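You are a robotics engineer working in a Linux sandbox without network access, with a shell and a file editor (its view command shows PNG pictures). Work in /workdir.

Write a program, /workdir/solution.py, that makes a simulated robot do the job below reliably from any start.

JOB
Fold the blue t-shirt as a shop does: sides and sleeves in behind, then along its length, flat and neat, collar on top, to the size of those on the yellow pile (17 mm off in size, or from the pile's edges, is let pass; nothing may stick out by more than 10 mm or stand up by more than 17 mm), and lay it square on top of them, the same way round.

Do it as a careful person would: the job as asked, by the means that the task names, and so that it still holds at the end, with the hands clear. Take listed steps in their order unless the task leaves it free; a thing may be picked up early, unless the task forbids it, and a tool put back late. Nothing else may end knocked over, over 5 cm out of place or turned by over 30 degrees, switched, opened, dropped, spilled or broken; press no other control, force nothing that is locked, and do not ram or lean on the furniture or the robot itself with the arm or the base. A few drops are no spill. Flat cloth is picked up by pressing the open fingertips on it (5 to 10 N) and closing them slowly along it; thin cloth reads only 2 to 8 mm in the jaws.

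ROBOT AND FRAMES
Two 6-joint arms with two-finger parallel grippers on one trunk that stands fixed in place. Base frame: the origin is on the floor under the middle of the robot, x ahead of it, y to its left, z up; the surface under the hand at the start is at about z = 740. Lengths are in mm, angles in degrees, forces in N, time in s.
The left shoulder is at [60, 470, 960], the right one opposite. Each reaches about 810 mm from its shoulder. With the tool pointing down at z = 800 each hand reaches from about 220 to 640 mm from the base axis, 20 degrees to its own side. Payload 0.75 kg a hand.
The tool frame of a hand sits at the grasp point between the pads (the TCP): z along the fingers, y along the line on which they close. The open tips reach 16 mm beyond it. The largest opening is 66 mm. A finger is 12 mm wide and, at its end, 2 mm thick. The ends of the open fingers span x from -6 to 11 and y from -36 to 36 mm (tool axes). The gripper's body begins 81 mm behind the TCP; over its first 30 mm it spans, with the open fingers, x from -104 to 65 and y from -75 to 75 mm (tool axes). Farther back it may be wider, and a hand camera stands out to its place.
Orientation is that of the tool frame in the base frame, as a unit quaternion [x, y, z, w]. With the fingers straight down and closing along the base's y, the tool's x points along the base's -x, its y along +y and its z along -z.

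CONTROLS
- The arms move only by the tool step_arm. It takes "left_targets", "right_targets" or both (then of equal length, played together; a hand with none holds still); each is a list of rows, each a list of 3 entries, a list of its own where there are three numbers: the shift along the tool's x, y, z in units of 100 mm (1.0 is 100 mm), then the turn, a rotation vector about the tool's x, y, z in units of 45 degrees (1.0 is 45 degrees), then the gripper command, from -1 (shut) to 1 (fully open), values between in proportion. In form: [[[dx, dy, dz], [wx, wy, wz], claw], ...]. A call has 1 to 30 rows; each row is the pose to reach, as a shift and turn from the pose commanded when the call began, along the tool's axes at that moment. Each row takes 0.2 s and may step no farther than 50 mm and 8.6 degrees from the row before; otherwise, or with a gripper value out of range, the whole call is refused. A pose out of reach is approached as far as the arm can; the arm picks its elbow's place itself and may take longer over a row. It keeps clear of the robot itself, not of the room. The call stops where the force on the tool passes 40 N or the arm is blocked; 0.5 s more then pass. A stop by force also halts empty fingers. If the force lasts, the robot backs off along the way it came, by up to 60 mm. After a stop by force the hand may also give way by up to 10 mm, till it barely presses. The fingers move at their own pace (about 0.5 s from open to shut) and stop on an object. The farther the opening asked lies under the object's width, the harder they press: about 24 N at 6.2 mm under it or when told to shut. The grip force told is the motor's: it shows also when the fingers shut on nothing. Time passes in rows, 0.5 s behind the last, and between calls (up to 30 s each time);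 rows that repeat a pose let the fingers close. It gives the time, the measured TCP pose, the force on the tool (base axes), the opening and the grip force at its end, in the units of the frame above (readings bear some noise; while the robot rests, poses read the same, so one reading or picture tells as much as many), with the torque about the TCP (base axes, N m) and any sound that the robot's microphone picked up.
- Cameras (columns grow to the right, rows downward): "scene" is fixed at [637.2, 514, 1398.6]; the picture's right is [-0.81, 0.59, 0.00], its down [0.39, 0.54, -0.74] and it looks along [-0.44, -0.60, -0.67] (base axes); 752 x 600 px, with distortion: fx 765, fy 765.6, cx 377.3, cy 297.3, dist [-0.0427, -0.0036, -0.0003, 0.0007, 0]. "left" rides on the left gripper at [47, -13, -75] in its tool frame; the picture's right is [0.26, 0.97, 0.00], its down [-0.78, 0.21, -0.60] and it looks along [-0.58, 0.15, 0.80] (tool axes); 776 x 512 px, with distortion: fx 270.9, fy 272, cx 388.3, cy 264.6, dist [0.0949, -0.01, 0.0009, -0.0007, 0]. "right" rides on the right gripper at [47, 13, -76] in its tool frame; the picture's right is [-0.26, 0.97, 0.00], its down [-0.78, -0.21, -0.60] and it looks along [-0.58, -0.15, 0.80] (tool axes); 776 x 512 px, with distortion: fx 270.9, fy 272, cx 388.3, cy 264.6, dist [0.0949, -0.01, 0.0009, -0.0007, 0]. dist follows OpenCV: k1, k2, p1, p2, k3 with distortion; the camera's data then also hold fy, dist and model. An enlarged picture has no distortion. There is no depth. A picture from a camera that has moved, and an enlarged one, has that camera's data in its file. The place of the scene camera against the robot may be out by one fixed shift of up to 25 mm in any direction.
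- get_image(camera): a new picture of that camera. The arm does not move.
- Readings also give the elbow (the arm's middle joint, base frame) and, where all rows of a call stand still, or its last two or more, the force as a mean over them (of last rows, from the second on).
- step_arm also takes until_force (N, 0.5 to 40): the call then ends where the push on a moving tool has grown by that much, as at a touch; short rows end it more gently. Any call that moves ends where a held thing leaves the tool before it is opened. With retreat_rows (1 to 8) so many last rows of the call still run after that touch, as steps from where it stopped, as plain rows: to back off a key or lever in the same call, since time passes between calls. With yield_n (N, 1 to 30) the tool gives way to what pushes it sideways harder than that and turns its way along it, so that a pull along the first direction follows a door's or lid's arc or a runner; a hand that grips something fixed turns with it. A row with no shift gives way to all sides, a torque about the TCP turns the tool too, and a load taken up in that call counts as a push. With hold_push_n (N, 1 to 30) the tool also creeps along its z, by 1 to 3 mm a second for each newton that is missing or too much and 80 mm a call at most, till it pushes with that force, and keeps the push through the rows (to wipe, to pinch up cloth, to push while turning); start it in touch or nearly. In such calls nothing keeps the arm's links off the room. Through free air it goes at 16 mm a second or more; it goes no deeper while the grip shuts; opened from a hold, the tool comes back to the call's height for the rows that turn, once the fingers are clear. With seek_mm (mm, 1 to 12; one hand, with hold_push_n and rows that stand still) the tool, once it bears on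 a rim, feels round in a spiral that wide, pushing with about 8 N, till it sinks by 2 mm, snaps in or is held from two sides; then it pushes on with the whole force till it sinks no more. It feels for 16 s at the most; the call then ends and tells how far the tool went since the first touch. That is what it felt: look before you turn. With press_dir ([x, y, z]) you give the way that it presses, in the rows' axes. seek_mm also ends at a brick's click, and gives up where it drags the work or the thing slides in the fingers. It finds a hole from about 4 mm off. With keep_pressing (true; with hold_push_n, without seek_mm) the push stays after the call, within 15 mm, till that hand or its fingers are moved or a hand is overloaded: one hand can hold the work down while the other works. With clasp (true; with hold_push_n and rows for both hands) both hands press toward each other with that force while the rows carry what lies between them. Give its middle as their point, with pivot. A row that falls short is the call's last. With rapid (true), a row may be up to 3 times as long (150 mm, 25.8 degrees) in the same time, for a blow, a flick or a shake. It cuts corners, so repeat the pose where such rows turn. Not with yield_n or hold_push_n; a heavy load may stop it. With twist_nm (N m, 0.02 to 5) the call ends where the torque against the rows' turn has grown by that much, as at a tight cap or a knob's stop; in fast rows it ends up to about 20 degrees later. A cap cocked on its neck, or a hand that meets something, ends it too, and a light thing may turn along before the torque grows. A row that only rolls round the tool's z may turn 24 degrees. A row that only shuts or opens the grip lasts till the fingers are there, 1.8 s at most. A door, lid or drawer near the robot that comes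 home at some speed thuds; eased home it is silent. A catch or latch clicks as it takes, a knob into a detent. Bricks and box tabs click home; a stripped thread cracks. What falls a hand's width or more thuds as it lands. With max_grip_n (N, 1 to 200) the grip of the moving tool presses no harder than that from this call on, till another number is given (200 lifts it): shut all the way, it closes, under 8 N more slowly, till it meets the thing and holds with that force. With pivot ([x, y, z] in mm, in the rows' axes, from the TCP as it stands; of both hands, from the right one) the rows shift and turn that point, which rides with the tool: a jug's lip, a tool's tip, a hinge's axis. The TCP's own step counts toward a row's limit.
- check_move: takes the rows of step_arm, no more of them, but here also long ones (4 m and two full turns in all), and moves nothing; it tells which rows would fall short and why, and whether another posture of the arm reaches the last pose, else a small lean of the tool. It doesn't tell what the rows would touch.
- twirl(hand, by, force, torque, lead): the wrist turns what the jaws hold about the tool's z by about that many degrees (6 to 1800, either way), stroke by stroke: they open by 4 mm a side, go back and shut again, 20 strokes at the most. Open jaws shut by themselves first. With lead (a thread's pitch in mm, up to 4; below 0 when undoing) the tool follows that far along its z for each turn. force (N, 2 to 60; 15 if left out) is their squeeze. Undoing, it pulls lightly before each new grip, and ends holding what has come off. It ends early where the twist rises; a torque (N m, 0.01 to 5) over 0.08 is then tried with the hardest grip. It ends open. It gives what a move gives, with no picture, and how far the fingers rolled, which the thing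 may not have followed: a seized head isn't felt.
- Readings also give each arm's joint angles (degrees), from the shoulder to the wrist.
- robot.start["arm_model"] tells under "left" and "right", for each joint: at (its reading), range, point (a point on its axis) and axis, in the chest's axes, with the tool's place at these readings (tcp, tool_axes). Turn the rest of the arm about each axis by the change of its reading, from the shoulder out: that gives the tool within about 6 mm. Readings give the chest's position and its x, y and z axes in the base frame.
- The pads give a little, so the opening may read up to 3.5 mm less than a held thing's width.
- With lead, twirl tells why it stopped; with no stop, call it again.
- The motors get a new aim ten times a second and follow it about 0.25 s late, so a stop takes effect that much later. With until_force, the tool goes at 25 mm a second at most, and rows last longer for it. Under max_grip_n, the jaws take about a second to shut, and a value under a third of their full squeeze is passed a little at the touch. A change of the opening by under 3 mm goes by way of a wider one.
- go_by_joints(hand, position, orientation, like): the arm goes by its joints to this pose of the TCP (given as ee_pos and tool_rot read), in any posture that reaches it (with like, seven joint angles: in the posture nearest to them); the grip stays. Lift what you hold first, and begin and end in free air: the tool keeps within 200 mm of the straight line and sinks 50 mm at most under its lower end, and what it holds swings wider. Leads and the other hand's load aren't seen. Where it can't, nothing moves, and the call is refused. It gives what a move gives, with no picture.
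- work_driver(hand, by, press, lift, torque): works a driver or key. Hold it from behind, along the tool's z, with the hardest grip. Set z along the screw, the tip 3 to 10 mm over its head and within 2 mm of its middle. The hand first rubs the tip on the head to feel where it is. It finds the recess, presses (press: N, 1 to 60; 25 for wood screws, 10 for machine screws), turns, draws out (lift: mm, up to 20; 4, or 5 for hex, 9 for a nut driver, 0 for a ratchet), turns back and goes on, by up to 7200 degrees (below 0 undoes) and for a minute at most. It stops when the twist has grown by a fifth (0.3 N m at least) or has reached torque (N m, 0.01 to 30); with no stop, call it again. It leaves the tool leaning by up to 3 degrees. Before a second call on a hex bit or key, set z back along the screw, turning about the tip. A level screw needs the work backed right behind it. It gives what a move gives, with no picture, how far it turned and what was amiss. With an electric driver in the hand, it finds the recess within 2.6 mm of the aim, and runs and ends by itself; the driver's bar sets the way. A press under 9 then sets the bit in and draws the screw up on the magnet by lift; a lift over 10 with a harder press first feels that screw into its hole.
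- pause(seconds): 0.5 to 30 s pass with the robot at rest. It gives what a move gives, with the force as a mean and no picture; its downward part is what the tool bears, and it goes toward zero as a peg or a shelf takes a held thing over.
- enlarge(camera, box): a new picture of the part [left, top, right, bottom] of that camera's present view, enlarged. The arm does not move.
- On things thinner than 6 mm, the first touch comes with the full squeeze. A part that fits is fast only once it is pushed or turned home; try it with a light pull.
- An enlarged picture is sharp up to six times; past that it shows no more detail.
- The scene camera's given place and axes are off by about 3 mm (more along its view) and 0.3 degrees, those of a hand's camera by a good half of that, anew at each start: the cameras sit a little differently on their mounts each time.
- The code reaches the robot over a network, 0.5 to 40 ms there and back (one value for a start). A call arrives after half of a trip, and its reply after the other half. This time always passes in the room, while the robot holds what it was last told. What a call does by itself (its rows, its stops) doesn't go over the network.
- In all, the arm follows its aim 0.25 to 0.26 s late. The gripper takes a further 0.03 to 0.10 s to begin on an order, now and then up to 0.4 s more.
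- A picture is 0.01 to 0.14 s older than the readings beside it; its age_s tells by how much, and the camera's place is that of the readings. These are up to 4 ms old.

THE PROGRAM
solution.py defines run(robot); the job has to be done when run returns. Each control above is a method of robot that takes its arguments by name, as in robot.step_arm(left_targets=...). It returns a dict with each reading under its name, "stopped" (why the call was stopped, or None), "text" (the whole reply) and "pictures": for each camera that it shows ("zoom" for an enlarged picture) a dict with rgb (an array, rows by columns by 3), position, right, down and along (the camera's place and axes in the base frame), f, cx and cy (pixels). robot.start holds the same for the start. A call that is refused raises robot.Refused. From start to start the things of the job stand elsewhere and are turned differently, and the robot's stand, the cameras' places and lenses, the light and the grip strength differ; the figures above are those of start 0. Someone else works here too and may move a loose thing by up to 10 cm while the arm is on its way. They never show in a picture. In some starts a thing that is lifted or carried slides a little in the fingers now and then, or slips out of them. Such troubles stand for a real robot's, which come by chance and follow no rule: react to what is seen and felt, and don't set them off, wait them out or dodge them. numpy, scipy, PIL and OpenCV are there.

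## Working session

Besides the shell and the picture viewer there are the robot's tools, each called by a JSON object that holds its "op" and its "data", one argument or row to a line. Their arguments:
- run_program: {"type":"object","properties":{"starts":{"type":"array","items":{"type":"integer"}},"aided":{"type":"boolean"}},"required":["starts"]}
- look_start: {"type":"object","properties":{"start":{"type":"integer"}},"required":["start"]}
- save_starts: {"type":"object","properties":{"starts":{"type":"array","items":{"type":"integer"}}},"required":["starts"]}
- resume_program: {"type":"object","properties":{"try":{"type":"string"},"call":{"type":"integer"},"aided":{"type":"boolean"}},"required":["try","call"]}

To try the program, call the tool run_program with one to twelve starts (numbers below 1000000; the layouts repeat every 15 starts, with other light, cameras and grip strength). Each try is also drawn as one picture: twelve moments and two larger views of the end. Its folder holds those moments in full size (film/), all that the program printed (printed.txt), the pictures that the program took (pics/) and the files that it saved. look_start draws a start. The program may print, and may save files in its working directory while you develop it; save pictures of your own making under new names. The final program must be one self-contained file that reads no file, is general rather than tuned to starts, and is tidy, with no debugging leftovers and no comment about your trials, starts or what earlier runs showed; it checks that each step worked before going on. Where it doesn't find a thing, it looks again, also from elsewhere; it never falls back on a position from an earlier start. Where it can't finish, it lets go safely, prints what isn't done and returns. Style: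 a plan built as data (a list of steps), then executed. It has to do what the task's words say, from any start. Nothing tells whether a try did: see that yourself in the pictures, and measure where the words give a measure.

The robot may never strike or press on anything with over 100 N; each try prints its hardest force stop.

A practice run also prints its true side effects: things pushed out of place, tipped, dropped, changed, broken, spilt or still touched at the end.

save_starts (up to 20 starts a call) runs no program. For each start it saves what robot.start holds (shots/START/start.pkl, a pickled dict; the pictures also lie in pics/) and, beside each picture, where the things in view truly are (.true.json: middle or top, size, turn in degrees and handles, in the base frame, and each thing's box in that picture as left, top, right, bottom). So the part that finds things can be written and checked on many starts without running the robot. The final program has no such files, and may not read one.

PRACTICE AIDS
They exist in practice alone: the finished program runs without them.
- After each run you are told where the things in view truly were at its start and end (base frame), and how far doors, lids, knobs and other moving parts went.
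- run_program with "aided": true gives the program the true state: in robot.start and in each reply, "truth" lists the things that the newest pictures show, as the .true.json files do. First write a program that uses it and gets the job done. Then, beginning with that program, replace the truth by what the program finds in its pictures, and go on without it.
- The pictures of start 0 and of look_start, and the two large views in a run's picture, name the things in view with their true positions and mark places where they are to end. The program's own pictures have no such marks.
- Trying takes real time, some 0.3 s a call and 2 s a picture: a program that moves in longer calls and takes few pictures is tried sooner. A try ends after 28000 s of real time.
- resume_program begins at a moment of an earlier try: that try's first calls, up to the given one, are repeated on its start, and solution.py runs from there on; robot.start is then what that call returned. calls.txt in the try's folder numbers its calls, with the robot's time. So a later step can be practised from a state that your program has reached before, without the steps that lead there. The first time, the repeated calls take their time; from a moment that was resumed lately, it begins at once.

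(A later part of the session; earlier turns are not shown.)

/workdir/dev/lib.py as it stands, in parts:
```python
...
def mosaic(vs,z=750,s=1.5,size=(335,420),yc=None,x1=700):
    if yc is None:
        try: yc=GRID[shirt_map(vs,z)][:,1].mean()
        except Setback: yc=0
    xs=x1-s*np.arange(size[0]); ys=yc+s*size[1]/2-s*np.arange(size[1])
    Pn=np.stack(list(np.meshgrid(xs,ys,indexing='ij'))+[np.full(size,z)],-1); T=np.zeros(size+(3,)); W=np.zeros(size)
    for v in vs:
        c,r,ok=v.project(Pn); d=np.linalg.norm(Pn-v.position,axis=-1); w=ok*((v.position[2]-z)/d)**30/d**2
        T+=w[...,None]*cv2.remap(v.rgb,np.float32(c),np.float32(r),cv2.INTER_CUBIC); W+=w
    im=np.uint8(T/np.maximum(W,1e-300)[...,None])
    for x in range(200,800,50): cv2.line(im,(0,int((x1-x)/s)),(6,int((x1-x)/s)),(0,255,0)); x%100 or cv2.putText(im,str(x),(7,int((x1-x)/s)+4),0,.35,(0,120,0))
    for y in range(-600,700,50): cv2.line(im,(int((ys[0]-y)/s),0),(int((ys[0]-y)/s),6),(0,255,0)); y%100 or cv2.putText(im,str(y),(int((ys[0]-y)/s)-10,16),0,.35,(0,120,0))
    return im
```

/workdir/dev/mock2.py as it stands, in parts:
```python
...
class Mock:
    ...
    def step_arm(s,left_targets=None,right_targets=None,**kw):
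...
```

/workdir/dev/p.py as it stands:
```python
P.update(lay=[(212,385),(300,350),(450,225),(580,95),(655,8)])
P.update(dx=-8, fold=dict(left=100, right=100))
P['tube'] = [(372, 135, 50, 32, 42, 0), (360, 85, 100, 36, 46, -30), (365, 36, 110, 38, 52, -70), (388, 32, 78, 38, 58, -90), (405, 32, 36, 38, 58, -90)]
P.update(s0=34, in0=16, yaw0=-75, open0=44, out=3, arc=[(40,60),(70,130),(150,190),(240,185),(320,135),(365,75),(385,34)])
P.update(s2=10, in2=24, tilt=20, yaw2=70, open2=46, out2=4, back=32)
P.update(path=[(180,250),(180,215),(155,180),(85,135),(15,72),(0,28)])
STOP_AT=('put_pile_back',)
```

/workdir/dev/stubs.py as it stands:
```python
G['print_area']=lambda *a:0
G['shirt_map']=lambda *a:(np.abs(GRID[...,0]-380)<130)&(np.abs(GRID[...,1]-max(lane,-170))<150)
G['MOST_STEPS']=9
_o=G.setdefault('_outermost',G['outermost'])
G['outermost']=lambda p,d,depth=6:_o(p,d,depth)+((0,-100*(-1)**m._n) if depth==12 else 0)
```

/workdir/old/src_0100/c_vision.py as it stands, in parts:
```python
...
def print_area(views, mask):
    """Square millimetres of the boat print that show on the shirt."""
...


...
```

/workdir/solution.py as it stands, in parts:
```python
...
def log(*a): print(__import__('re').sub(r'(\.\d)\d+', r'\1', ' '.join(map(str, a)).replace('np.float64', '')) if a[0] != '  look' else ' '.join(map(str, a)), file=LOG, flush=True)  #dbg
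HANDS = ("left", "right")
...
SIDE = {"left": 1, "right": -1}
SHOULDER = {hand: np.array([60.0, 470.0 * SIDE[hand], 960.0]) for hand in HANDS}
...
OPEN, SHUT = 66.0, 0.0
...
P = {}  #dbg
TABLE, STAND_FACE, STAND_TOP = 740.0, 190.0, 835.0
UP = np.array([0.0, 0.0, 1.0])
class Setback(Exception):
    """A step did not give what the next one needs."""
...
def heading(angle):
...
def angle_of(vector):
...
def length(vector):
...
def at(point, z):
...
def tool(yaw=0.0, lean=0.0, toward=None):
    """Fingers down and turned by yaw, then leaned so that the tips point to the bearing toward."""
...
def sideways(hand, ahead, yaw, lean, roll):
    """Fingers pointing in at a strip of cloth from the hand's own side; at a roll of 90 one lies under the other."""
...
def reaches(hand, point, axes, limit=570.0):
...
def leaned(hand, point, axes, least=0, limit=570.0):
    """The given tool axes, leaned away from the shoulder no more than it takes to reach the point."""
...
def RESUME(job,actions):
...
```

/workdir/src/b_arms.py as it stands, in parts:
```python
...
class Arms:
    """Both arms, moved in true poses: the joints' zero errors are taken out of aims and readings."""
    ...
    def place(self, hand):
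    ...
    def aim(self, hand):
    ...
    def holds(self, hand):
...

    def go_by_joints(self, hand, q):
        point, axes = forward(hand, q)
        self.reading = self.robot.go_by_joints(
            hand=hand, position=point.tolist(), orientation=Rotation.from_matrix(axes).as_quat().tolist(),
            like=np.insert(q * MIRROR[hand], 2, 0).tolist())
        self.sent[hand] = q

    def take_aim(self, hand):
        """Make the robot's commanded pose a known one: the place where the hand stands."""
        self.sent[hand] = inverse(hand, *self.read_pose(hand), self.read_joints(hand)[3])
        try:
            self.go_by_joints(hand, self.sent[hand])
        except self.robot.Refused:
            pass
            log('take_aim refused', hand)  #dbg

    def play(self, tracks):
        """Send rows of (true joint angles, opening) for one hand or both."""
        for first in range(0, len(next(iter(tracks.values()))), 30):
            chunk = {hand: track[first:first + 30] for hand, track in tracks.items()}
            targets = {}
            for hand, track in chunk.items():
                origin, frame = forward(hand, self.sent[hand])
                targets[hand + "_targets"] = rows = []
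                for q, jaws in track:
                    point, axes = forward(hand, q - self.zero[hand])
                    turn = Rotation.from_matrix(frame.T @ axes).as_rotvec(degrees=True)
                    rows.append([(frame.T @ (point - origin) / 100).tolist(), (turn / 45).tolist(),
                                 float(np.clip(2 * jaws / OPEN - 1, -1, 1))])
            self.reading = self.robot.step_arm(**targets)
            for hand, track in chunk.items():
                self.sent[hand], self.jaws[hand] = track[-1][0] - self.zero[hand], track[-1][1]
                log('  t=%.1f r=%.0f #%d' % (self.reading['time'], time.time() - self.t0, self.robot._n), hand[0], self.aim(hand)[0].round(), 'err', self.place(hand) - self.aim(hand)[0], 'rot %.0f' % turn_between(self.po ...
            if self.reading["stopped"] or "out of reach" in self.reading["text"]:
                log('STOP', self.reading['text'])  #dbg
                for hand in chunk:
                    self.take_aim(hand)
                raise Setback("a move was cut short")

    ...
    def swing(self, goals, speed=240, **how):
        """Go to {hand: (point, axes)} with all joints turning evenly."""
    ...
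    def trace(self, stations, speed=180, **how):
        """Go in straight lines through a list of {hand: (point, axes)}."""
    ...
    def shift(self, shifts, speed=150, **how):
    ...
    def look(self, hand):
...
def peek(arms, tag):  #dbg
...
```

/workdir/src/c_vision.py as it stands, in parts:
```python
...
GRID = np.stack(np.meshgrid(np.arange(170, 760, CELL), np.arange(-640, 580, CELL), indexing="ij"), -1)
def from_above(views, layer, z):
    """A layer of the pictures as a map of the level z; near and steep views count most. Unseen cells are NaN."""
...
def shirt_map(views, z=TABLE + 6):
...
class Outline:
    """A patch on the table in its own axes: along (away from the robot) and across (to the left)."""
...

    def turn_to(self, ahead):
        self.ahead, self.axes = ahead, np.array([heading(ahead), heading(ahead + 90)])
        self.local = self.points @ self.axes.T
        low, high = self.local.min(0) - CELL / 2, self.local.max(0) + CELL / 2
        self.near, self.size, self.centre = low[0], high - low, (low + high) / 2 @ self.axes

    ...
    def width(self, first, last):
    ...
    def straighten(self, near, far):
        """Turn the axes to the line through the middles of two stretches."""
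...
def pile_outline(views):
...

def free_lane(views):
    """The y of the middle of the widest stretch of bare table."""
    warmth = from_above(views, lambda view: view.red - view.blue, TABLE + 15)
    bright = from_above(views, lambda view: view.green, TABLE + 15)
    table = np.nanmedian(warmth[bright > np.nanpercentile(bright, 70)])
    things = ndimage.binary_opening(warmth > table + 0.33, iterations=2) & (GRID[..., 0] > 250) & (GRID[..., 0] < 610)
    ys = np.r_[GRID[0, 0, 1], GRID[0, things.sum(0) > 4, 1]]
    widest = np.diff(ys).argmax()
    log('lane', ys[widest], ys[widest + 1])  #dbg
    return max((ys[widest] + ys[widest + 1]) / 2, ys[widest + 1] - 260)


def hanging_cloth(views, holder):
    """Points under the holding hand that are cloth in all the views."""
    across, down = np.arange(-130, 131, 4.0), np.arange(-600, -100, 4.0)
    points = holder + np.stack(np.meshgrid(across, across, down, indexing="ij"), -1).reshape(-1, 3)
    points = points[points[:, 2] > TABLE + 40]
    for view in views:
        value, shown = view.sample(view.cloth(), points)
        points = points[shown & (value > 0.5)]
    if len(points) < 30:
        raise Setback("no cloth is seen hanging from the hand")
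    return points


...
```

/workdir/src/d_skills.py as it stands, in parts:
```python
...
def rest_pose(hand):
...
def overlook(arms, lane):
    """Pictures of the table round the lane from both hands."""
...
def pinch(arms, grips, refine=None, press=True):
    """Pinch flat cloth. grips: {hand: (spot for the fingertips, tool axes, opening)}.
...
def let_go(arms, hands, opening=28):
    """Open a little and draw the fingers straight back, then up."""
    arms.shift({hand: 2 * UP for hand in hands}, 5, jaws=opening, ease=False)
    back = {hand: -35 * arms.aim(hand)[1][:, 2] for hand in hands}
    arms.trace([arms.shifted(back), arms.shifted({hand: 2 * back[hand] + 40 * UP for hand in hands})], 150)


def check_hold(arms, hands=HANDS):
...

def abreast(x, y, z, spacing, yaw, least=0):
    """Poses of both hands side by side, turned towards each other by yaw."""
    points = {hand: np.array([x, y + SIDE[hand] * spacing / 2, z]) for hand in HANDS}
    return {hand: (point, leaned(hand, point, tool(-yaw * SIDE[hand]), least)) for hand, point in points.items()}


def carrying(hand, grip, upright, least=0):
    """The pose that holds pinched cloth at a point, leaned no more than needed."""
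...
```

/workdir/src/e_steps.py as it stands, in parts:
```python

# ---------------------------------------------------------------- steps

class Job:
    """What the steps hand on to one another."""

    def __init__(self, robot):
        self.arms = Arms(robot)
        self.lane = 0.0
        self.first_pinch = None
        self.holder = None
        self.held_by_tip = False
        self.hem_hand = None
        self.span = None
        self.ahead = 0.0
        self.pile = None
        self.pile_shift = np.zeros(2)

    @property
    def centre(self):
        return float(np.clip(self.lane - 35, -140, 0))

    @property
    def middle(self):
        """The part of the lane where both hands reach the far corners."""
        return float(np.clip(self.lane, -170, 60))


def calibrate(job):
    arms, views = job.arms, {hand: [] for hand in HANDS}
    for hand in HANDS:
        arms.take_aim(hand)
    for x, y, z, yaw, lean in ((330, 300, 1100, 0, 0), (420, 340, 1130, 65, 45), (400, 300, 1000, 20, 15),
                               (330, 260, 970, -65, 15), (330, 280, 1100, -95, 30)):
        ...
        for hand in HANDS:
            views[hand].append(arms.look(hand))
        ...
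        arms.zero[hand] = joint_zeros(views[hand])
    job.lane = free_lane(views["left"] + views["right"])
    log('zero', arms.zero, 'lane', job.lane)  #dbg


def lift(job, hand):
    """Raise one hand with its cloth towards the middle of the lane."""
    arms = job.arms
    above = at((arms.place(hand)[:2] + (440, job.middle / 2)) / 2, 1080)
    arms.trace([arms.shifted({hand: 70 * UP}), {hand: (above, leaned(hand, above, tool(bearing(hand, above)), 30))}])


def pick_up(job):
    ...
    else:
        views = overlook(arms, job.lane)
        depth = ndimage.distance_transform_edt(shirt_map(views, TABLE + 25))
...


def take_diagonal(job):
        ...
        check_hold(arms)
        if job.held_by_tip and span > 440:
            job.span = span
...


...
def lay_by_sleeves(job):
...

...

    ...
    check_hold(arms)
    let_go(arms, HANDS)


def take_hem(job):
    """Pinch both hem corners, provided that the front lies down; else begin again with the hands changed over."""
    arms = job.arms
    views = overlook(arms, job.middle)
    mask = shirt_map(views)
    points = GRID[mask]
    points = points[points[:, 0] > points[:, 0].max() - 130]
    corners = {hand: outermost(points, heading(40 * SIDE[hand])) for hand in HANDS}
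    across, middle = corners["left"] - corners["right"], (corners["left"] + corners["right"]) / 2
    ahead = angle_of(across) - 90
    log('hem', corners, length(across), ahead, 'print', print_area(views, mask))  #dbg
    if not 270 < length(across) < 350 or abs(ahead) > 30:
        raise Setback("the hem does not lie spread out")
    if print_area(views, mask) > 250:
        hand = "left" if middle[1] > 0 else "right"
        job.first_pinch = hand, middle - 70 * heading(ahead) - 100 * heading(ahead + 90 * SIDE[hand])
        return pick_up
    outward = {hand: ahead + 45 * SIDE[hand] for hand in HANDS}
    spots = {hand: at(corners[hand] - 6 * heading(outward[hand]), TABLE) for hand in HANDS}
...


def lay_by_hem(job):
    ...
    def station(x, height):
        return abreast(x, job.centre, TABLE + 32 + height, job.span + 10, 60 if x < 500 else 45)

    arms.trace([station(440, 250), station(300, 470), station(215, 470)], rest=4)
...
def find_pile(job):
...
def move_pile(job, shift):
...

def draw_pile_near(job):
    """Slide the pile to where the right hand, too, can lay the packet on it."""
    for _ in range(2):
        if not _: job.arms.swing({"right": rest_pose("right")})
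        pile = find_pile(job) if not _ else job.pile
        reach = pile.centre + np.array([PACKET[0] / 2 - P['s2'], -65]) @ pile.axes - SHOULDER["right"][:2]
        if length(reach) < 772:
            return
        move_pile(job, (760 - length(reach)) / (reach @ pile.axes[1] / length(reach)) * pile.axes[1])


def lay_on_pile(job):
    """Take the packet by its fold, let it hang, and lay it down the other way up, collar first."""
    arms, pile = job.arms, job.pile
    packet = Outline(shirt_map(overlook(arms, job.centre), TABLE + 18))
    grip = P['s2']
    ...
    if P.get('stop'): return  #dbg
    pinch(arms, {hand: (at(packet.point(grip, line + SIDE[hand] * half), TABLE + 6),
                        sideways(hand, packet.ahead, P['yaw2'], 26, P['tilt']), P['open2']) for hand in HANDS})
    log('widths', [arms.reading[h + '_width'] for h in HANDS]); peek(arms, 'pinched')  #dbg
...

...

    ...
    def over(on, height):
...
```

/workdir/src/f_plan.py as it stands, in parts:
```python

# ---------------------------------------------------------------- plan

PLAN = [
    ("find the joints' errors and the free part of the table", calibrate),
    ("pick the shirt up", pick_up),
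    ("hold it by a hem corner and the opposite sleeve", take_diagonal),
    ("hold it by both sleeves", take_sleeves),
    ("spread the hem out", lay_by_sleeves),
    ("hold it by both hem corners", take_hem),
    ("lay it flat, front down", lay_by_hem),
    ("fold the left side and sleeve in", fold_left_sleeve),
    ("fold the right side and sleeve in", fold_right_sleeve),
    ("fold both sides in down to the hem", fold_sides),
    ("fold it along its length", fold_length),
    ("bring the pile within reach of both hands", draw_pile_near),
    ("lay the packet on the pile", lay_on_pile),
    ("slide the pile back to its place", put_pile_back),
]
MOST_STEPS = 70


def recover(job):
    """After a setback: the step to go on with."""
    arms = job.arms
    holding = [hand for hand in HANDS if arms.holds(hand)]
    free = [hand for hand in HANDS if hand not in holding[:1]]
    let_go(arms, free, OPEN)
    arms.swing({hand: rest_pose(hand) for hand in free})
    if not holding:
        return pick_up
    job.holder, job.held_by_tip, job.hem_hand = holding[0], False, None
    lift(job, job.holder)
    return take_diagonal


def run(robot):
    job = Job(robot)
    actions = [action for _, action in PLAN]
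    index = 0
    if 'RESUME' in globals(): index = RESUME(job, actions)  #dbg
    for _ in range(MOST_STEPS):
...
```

View /workdir/view/a.png

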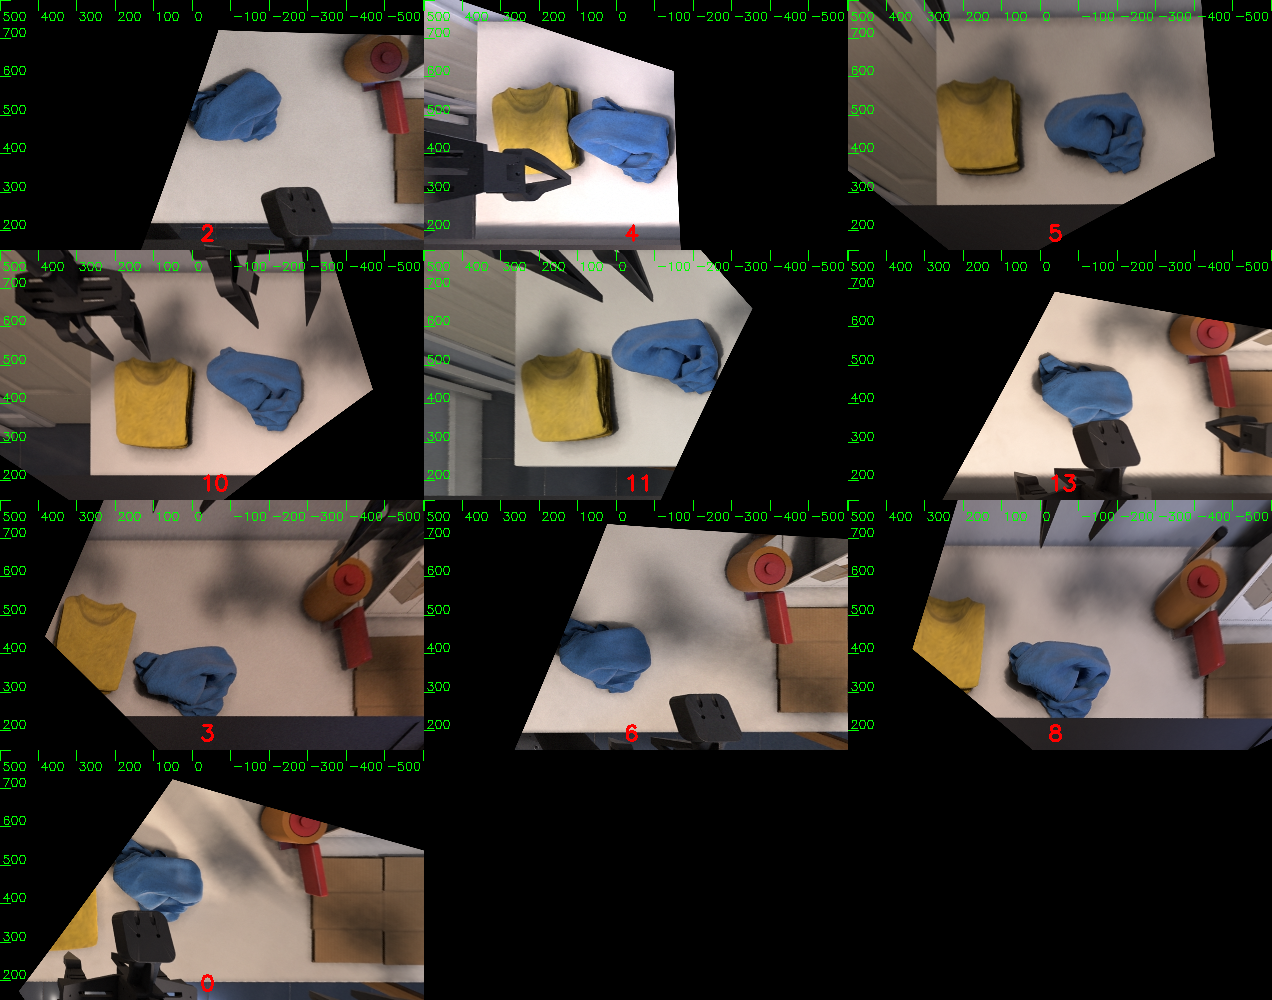

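```bash
cd /workdir; cp -r src old/src_0450; python3 - <<'F'
import re
def sub(f,a,b,n=1):
    t=open(f).read(); assert a in t,(f,a); open(f,'w').write(t.replace(a,b,n))
E='src/e_steps.py'; t=open(E).read()
head=t[:t.index('def calibrate')]
t=t.replace(head,'''
# ---------------------------------------------------------------- steps

class Job:
    """What the steps hand on to one another."""

    def __init__(self, robot):
        self.arms = Arms(robot)
        self.pile = None
        self.pile_shift = np.zeros(2)
        self.right_bound = None
        self.middle = 0.0
        self.hem_y = 0.0
        self.skew = 0.0
        self.ahead = 0.0
        self.first_pinch = None
        self.holder = None
        self.held_by_tip = False
        self.hem_hand = None
        self.span = None

    def line(self, x):
        """The y of the line on which the shirt is folded."""
        return self.hem_y + (x - 655) * np.tan(np.radians(self.skew))


''')
t=t.replace('''    job.lane = free_lane(views["left"] + views["right"])
    log('zero', arms.zero, 'lane', job.lane)  #dbg
''','''    job.pile = pile_outline(views["left"])
    job.right_bound = right_bound(views["left"] + views["right"], job.pile.points[:, 1].min() - 80)
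    log('zero', arms.zero, 'bound', job.right_bound, job.pile.centre)  #dbg


def make_room(job):
    """Slide the pile to the left if it stands where the shirt is to be folded, and choose the line for that."""
    wanted = np.array([0, max(0, 205 - (find_pile(job).centre - job.pile_shift)[1])])
    if length(wanted - job.pile_shift) > 15:
        move_pile(job, wanted - job.pile_shift)
    left = job.pile.points[:, 1].min()
    lane = max((job.right_bound + left) / 2, left - 260)
    job.middle, job.hem_y = np.clip(lane, -120, 60), np.clip(lane - 35, -50, 0)
    job.skew = angle_of((430, np.clip(job.hem_y - left + 255, 0, 110)))
    log('lane', job.middle, job.hem_y, job.skew)  #dbg
''')
t=t.replace('overlook(arms, job.lane)','overlook(arms, job.middle)').replace('span > 440','span > 462')
t=t.replace('''"""Pinch both hem corners, provided that the front lies down; else begin again with the hands changed over."""
    arms = job.arms
    views = overlook(arms, job.middle)
    mask = shirt_map(views)
    points = GRID[mask]
''','''arms = job.arms
    points = GRID[shirt_map(overlook(arms, job.middle))]
    peek(arms, 'spread')  #dbg
''').replace(", ahead, 'print', print_area(views, mask))",", ahead)")
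a=t.index('    if print_area'); b=t.index('    outward = {hand: ahead + 45'); t=t[:a]+t[b:]
t=t.replace('''        return abreast(x, job.centre, TABLE + 32 + height, job.span + 10, 60 if x < 500 else 45)
''','''        return abreast(x, job.line(x), TABLE + 32 + height, job.span + 10, 60 if x < 500 else 45, ahead=job.skew)
''').replace('''    let_go(arms, HANDS)


def survey(job, z=TABLE + 6):
    return Outline(shirt_map(overlook(job.arms, job.centre), z), job.ahead)
''','''    let_go(arms, HANDS)
    job.ahead = job.skew


def survey(job, z=TABLE + 6):
    return Outline(shirt_map(overlook(job.arms, job.line(440)), z), job.ahead)


def check_face(job):
    arms, shirt = job.arms, survey(job)
    job.ahead = shirt.straighten((24, 48), (260, 380))
    neck = shirt.point(30, shirt.middle(24, 48))
    peek(arms, 'flat'); log('flat', neck, shirt.size, job.ahead, [shirt.width(a, a + 20) for a in range(30, 390, 50)])  #dbg
    for hand in HANDS:
        point = at((max(neck[0], 270), neck[1] + SIDE[hand] * 20), 890)
        arms.swing({hand: (point, leaned(hand, point, tool(-20 * SIDE[hand])))})
        arms.look(hand)
        arms.swing({hand: rest_pose(hand)})
''').replace('overlook(arms, job.centre)','overlook(arms, job.line(540))')
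a=t.index('def draw_pile_near'); b=t.index('def lay_on_pile')
t=t[:a]+'''def draw_pile_near(job):
    """Slide the pile to where the right hand, too, can lay the packet on it."""
    job.arms.swing({"right": rest_pose("right")})
    find_pile(job)
    for _ in range(2):
        pile = job.pile
        reach = pile.centre + np.array([100, -70]) @ pile.axes - SHOULDER["right"][:2]
        if length(reach) < 785:
            return
        move_pile(job, (0, np.sqrt(772 ** 2 - reach[0] ** 2) - reach[1]))


'''+t[b:]
t=t.replace('''    pinch(arms, {hand: (at(packet.point(grip, line + SIDE[hand] * half), TABLE + 6),
                        sideways(hand, packet.ahead, P['yaw2'], 26, P['tilt']), P['open2']) for hand in HANDS})''','''    pinch(arms, {hand: (at(packet.point(grip, line + SIDE[hand] * half), TABLE + 6),
                        sideways(hand, packet.ahead, P['yaw2'], 22, P['tilt']), P['open2']) for hand in HANDS})''')
open(E,'w').write(t)

C='src/c_vision.py'; t=open(C).read(); a=t.index('def free_lane'); b=t.index('def hanging_cloth')
t=t[:a]+'''def right_bound(views, start):
    """The y at which the bare table ends, going right from start."""
    warmth = from_above(views, lambda view: view.red - view.blue, TABLE + 15)
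    bright = from_above(views, lambda view: view.green, TABLE + 15)
    table = np.nanmedian(warmth[bright > np.nanpercentile(bright, 70)])
    things = ndimage.binary_opening(warmth > table + 0.33, iterations=2) & (GRID[..., 0] > 250) & (GRID[..., 0] < 610)
    ys = np.r_[GRID[0, 0, 1], GRID[0, things.sum(0) > 4, 1]]
    return ys[ys < start].max()


'''+t[b:]; open(C,'w').write(t)

D='src/d_skills.py'
sub(D,'''def abreast(x, y, z, spacing, yaw, least=0):
    """Poses of both hands side by side, turned towards each other by yaw."""
    points = {hand: np.array([x, y + SIDE[hand] * spacing / 2, z]) for hand in HANDS}
    return {hand: (point, leaned(hand, point, tool(-yaw * SIDE[hand]), least)) for hand, point in points.items()}''',
'''def abreast(x, y, z, spacing, yaw, least=0, ahead=0):
    """Poses of both hands side by side, turned towards each other by yaw."""
    points = {hand: at((x, y) + SIDE[hand] * spacing / 2 * heading(ahead + 90), z) for hand in HANDS}
    return {hand: (point, leaned(hand, point, tool(ahead - yaw * SIDE[hand]), least)) for hand, point in points.items()}''')
sub(D,'''    back = {hand: -35 * arms.aim(hand)[1][:, 2] for hand in hands}
''','''    back = {hand: -35 * arms.aim(hand)[1][:, 2] for hand in hands}
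    back = {hand: way if reaches(hand, arms.aim(hand)[0] + way, arms.aim(hand)[1], 605) else way / 4 + 25 * UP
            for hand, way in back.items()}
''')
B='src/b_arms.py'
sub(B,'''        self.reading = self.robot.go_by_joints(
            hand=hand,''','''        self.command(
            self.robot.go_by_joints, hand=hand,''')
sub(B,'''    def go_by_joints(self, hand, q):''','''    def command(self, control, **arguments):
        try:
            self.reading = control(**arguments)
        except self.robot.Refused as refusal:
            raise Setback(f"the robot refused a move: {refusal}") from refusal

    def go_by_joints(self, hand, q):''')
sub(B,'''        except self.robot.Refused:
            pass''','''        except Setback:
            pass''')
sub(B,'self.reading = self.robot.step_arm(**targets)','self.command(self.robot.step_arm, **targets)')
open('src/f_plan.py','w').write('''
# ---------------------------------------------------------------- plan

PLAN = [
    ("find the joints' errors, the pile and the free part of the table", calibrate),
    ("make room for folding", make_room),
    ("pick the shirt up", pick_up),
    ("hold it by a hem corner and the opposite sleeve", take_diagonal),
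    ("hold it by both sleeves", take_sleeves),
    ("spread the hem out", lay_by_sleeves),
    ("hold it by both hem corners", take_hem),
    ("lay it flat", lay_by_hem),
    ("see that its front lies down", check_face),
    ("fold the left side and sleeve in", fold_left_sleeve),
    ("fold the right side and sleeve in", fold_right_sleeve),
    ("fold both sides in down to the hem", fold_sides),
    ("fold it along its length", fold_length),
    ("bring the pile within reach of both hands", draw_pile_near),
    ("lay the packet on the pile", lay_on_pile),
    ("slide the pile back to its place", put_pile_back),
]
MOST_STEPS = 90


def release(job, hands):
    arms = job.arms
    arms.shift({hand: 0 * UP for hand in hands}, jaws=OPEN, rest=2)
    low = [hand for hand in hands if arms.place(hand)[2] < 900]
    if low:
        arms.trace([{hand: carrying(hand, at(arms.place(hand), 920), arms.aim(hand)[1]) for hand in low}])
    arms.swing({hand: rest_pose(hand) for hand in hands})


def recover(job):
    """After a setback: let go of the shirt, but for one hand, and give the step to go on with."""
    arms = job.arms
    holding = [hand for hand in HANDS if arms.holds(hand)][:1]
    release(job, [hand for hand in HANDS if hand not in holding])
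    if job.pile is None:
        return calibrate
    if not holding:
        return make_room
    job.holder, job.held_by_tip, job.hem_hand = holding[0], False, None
    lift(job, job.holder)
    if job.pile_shift[1] > -15:
        return take_diagonal
    arms.trace([{job.holder: carrying(job.holder, at((430, job.middle - 60), 850), arms.aim(job.holder)[1])}])
    release(job, holding)
    return make_room


def run(robot):
    job = Job(robot)
    actions = [action for _, action in PLAN]
    index, action = 0, calibrate
    if 'RESUME' in globals(): index = RESUME(job, actions); action = actions[index]  #dbg
    for _ in range(MOST_STEPS):
        log('=====', action.__name__, 'call', robot._n, 't', job.arms.reading.get('time'))  #dbg
        pickle.dump(({k: (vars(v) if k == 'pile' and v else v) for k, v in vars(job).items() if k != 'arms'}, dict({k: getattr(job.arms, k) for k in ('zero', 'sent', 'jaws')}, reading={k: v for k, v in job.arms.reading.items() if k != 'pictures'}), action.__name__), open('state_%d.pkl' % robot._n, 'wb'))  #dbg
        if action.__name__ in globals().get('STOP_AT', ()) or job.arms.reading.get('time', 0) > globals().get('T_MAX', 1e9): return  #dbg
        try:
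            again = action(job)
        except Setback as setback:
            print(f"{PLAN[index][0]}: {setback}")
            log('SETBACK', setback); peek(job.arms, 'setback')  #dbg
            job.setbacks = getattr(job, 'setbacks', 0) + 1  #dbg
            if job.setbacks > globals().get('SETBACKS', 0) or index >= globals().get('NO_RETRY', 99): return  #dbg
            action = recover
            continue
        index = actions.index(again) if again else index + 1
        if index == len(PLAN):
            log('===== end call', robot._n)  #dbg
            return
        action = actions[index]
''')
sub('dev/p.py',"arc=[(40,60),(70,130),(150,190),(240,185),(320,135),(365,75),(385,34)]","arc=[(22,60),(15,105),(90,190),(200,195),(295,135),(345,75),(366,34)]")
F
cat > dev/x3.py <<'F'
SETBACKS=4; T_MAX=430; NO_RETRY=9
F
cat dev/chk.py; python3 build.py dev/p.py dev/x3.py; python3 -m pyflakes solution.py 2>&1 | head; python3 dev/chk.py
```

```text
import sys; sys.path.insert(0,'/workdir/dev')
from lib import *
def show(h,x,y,z,yaw,lean,roll):
    p,a=held(np.array([x,y,z]),sideways(h,0,yaw,lean,roll)); b=p+GRIPPER_BODY@a.T
    print(h[0],x,y,z,'yaw',yaw,'lean',lean,'roll',roll,inverse(h,p,a).round(),round(stretch(h,p,a)),reaches(h,p,a,600),b[:,2].min().round())
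if __name__=='__main__':
  for yaw,lean in ((80,42),(65,42),(55,42),(65,55),(55,55),(65,30)):
    for z in (765,865): show('left',435,70,z,yaw,lean,76); show('right',435,-110,z,yaw,lean,76)
  for yaw in (76,60):
    show('left',470,50,875,yaw,52,45); show('left',530,50,1010,yaw,52,0);show('left',530,50,1010,yaw,80,0); show('left',490,330,1017,yaw,50,0); show('left',490,330,1017,yaw,80,0); show('left',400,330,920,yaw,50,35); show('left',320,330,812,yaw,50,78)
    show('right',470,-90,875,yaw,66,45); show('right',530,-90,1010,yaw,84,0); show('right',490,190,1017,yaw,89,0); show('right',400,190,920,yaw,72,35); show('right',320,190,812,yaw,55,78)
python3.13: No module named pyflakes
l 435 70 765 yaw 80 lean 42 roll 76 [ -36.   40.   99.  -75.   28. -175.] 436 False 782.0
r 435 -110 765 yaw 80 lean 42 roll 76 [ 32.  37. 105.  79.  31. 167.] 414 False 782.0
l 435 70 865 yaw 80 lean 42 roll 76 [-36.  27.  98. -55.  34. 161.] 440 True 882.0
r 435 -110 865 yaw 80 lean 42 roll 76 [  32.   24.  104.   58.   36. -168.] 417 False 882.0
l 435 70 765 yaw 65 lean 42 roll 76 [-41.  37. 105.  85. -16.  10.] 415 False 782.0
r 435 -110 765 yaw 65 lean 42 roll 76 [ 36.  35. 111. -79. -19. -20.] 390 False 782.0
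l 435 70 865 yaw 65 lean 42 roll 76 [-41.  24. 104. -52.  20. 145.] 419 False 882.0
r 435 -110 865 yaw 65 lean 42 roll 76 [  36.   20.  110.   60.   22. -157.] 394 False 882.0
l 435 70 765 yaw 55 lean 42 roll 76 [-44.  36. 107.  58.  -9.  27.] 407 False 782.0
r 435 -110 765 yaw 55 lean 42 roll 76 [ 40.  34. 113. -53. -13. -36.] 381 False 782.0
l 435 70 865 yaw 55 lean 42 roll 76 [-44.  23. 106. -37.  12. 121.] 411 False 882.0
r 435 -110 865 yaw 55 lean 42 roll 76 [  40.   19.  112.   54.   13. -141.] 385 False 882.0
l 435 70 765 yaw 65 lean 55 roll 76 [-39.  40. 111.  45. -31.  51.] 391 True 753.0
r 435 -110 765 yaw 65 lean 55 roll 76 [ 34.  38. 117. -48. -35. -53.] 368 True 753.0
l 435 70 865 yaw 65 lean 55 roll 76 [-39.  25. 112.  68. -23.  25.] 385 False 853.0
r 435 -110 865 yaw 65 lean 55 roll 76 [ 34.  22. 118. -69. -27. -28.] 362 True 853.0
l 435 70 765 yaw 55 lean 55 roll 76 [-43.  39. 113.  21. -29.  64.] 381 True 753.0
r 435 -110 765 yaw 55 lean 55 roll 76 [ 38.  37. 119. -26. -33. -64.] 355 True 753.0
l 435 70 865 yaw 55 lean 55 roll 76 [-43.  23. 115.  39. -16.  45.] 375 False 853.0
r 435 -110 865 yaw 55 lean 55 roll 76 [ 38.  20. 121. -44. -20. -44.] 349 True 853.0
l 435 70 765 yaw 65 lean 30 roll 76 [-43.  38.  96. -32.  21. 126.] 447 True 808.0
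r 435 -110 765 yaw 65 lean 30 roll 76 [  39.   34.  103.   41.   20. -139.] 421 True 808.0
l 435 70 865 yaw 65 lean 30 roll 76 [-43.  26.  94. -20.  34. 113.] 456 True 908.0
r 435 -110 865 yaw 65 lean 30 roll 76 [  39.   22.  101.   25.   32. -121.] 431 True 908.0
l 470 50 875 yaw 76 lean 52 roll 45 [-35.  31.  95. -74.  33. 145.] 451 True 872.0
l 530 50 1010 yaw 76 lean 52 roll 0 [-31.  30.  69. -47.  50.  66.] 531 True 1018.0
l 530 50 1010 yaw 76 lean 80 roll 0 [-27.  31.  87.  79. -49. -62.] 478 True 963.0
l 490 330 1017 yaw 76 lean 50 roll 0 [  3.   9.  99. -53.  70.  97.] 437 True 1030.0
l 490 330 1017 yaw 76 lean 80 roll 0 [ 10.  16. 110. -84.  81. 125.] 396 False 970.0
l 400 330 920 yaw 76 lean 50 roll 35 [  4.   3. 128. -62.  58. 155.] 316 True 926.0
l 320 330 812 yaw 76 lean 50 roll 78 [   5.   14.  148.  -84.   50. -125.] 221 False 812.0
r 470 -90 875 yaw 76 lean 66 roll 45 [ 28.  31. 107. -76. -45.   0.] 409 True 842.0
r 530 -90 1010 yaw 76 lean 84 roll 0 [ 22.  29.  93. -74. -56.  55.] 458 True 955.0
r 490 190 1017 yaw 76 lean 89 roll 0 [ 50.  60.  37. -78. -27.  77.] 591 True 954.0
r 400 190 920 yaw 76 lean 72 roll 35 [ 58.  50.  63. -76. -18.  35.] 545 False 880.0
r 320 190 812 yaw 76 lean 55 roll 78 [  66.   54.   67.   61.    9. -144.] 535 False 801.0
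l 470 50 875 yaw 60 lean 52 roll 45 [-40.  28. 102. -89.  16. 146.] 427 False 872.0
l 530 50 1010 yaw 60 lean 52 roll 0 [-35.  25.  78. -36.  34.  47.] 506 True 1018.0
l 530 50 1010 yaw 60 lean 80 roll 0 [-33.  25.  98.  54. -33. -44.] 442 True 963.0
l 490 330 1017 yaw 60 lean 50 roll 0 [  1.   1. 109. -55.  55.  88.] 399 True 1030.0
l 490 330 1017 yaw 60 lean 80 roll 0 [  8.   8. 123.  83. -67. -50.] 340 False 970.0
l 400 330 920 yaw 60 lean 50 roll 35 [  1.  -4. 137. -72.  45. 150.] 276 True 926.0
l 320 330 812 yaw 60 lean 50 roll 78 [  1.  11. 157.  71. -45.  63.] 178 True 812.0
r 470 -90 875 yaw 60 lean 66 roll 45 [ 34.  27. 115. -45. -34. -16.] 375 True 842.0
r 530 -90 1010 yaw 60 lean 84 roll 0 [ 28.  23. 104. -51. -42.  39.] 418 True 955.0
r 490 190 1017 yaw 60 lean 89 roll 0 [ 56.  55.  48. -21. -12.  20.] 576 True 954.0
r 400 190 920 yaw 60 lean 72 roll 35 [ 64.  49.  66.  28.  -8. -62.] 538 False 880.0
r 320 190 812 yaw 60 lean 55 roll 78 [ 71.  54.  67. -63.  10.  -9.] 536 False 801.0
```

```bash
cd /workdir; head -50 dev/mock2.py; cat > dev/names.py <<'F'
import symtable,builtins,sys
src=open('/workdir/solution.py').read(); top=symtable.symtable(src,'s','exec')
defined={s.get_name() for s in top.get_symbols() if s.is_assigned() or s.is_imported()}|set(dir(builtins)); used=set()
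def walk(t):
    for s in t.get_symbols():
        if s.is_referenced() and (s.is_global() or t is top): used.add(s.get_name())
    for c in t.get_children(): walk(c)
walk(top); print('undefined',used-defined,'unused',defined-used-set(dir(builtins))-{'run'})
F
python3 dev/names.py; grep -n "job\.\(centre\|lane\)" solution.py
```

```text
"kinematic dry run of solution.py"
import sys,runpy,pickle,os,numpy as np,json,glob
from scipy.spatial.transform import Rotation as Rot
os.chdir('/tmp')
B=runpy.run_path('/workdir/solution.py')
class Mock:
    class Refused(Exception): pass
    def __init__(s):
        s.start=pickle.load(open('/workdir/shots/7/start.pkl','rb')); s.st=dict(s.start); s._n=0
        s.tr=json.load(open(glob.glob('/workdir/shots/7/pics/*scene*.true.json')[0]))['things']
        s.start['truth']=s.tr; s.roll={'left':0,'right':0}
    def put(s,h,p,R):
        q=B['inverse'](h,p,R.as_matrix(),s.roll[h]); s.roll[h]=q[3]; m=-B['SIDE'][h]
        s.st[h+'_ee_pos']=list(p); s.st[h+'_tool_rot']=list(R.as_quat()); s.st[h+'_joint angles']=list(np.insert(q*[m,1,1,m,1,m],2,0)); return q
    def step_arm(s,left_targets=None,right_targets=None,**kw):
        s._n+=1; s.st=dict(s.st)
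        for h,T in (('left',left_targets),('right',right_targets)):
            if not T: continue
            p0=np.array(s.st[h+'_ee_pos']); R0=Rot.from_quat(s.st[h+'_tool_rot']); pp,RR=p0,R0; bad=0
            assert len(T)<=30
            for d,w,g in T:
                p=p0+R0.apply(np.array(d)*100); R=R0*Rot.from_rotvec(np.array(w)*45,degrees=True)
                k=3 if kw.get('rapid') else 1
                assert np.linalg.norm(p-pp)<=50*k and (RR.inv()*R).magnitude()*57.296<=8.6*k,(s._n,h,p,pp,(RR.inv()*R).magnitude()*57.296)
                q=s.put(h,p,R)
                if not B['reaches'](h,p,R.as_matrix(),600) and not bad: bad=1; print('call',s._n,h,'reach?',np.round(p),np.round(q),round(B['stretch'](h,p,R.as_matrix())))
                pp,RR=p,R
            s.st[h+'_width']=max(2,33*(g+1)); s.st[h+'_ft_force']=[0,0,max(0,760-p[2])]
        s.st['time']+=.5+.2*len(left_targets or right_targets); s.st['text']=''
        return s.st
    def get_image(s,camera): s._n+=1; return dict(truth=s.tr,pictures=s.start['pictures'])
    def pause(s,seconds): return s.st
    def go_by_joints(s,hand,position,orientation,like=None): s._n+=1; s.st=dict(s.st); s.put(hand,np.array(position),Rot.from_quat(orientation)); return s.st
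G=B['run'].__globals__
for lane in eval(os.environ.get('LANES','(20,-100,-220)')):
    GRID=G['GRID']
    G['free_lane']=lambda v:lane
    G['joint_zeros']=lambda v:np.array([-1,0,0,5,-2,2.])
    G['hanging_cloth']=lambda v,top:top+np.array([[0,0,-z] for z in range(200,490)],float)
    blob=lambda *a:np.linalg.norm(GRID-(410,max(lane,-170)+60),axis=-1)<100
    G['shirt_map']=blob; G['from_above']=lambda *a:blob()*1.
    if os.path.exists('/workdir/dev/stubs.py'): exec(open('/workdir/dev/stubs.py').read())
    m=Mock(); B['run'](m); print('mock ok',lane,m.st['time'])

undefined {'RESUME'} unused {'SETBACKS', 'STOP_AT', 'NO_RETRY', 'T_MAX'}
```

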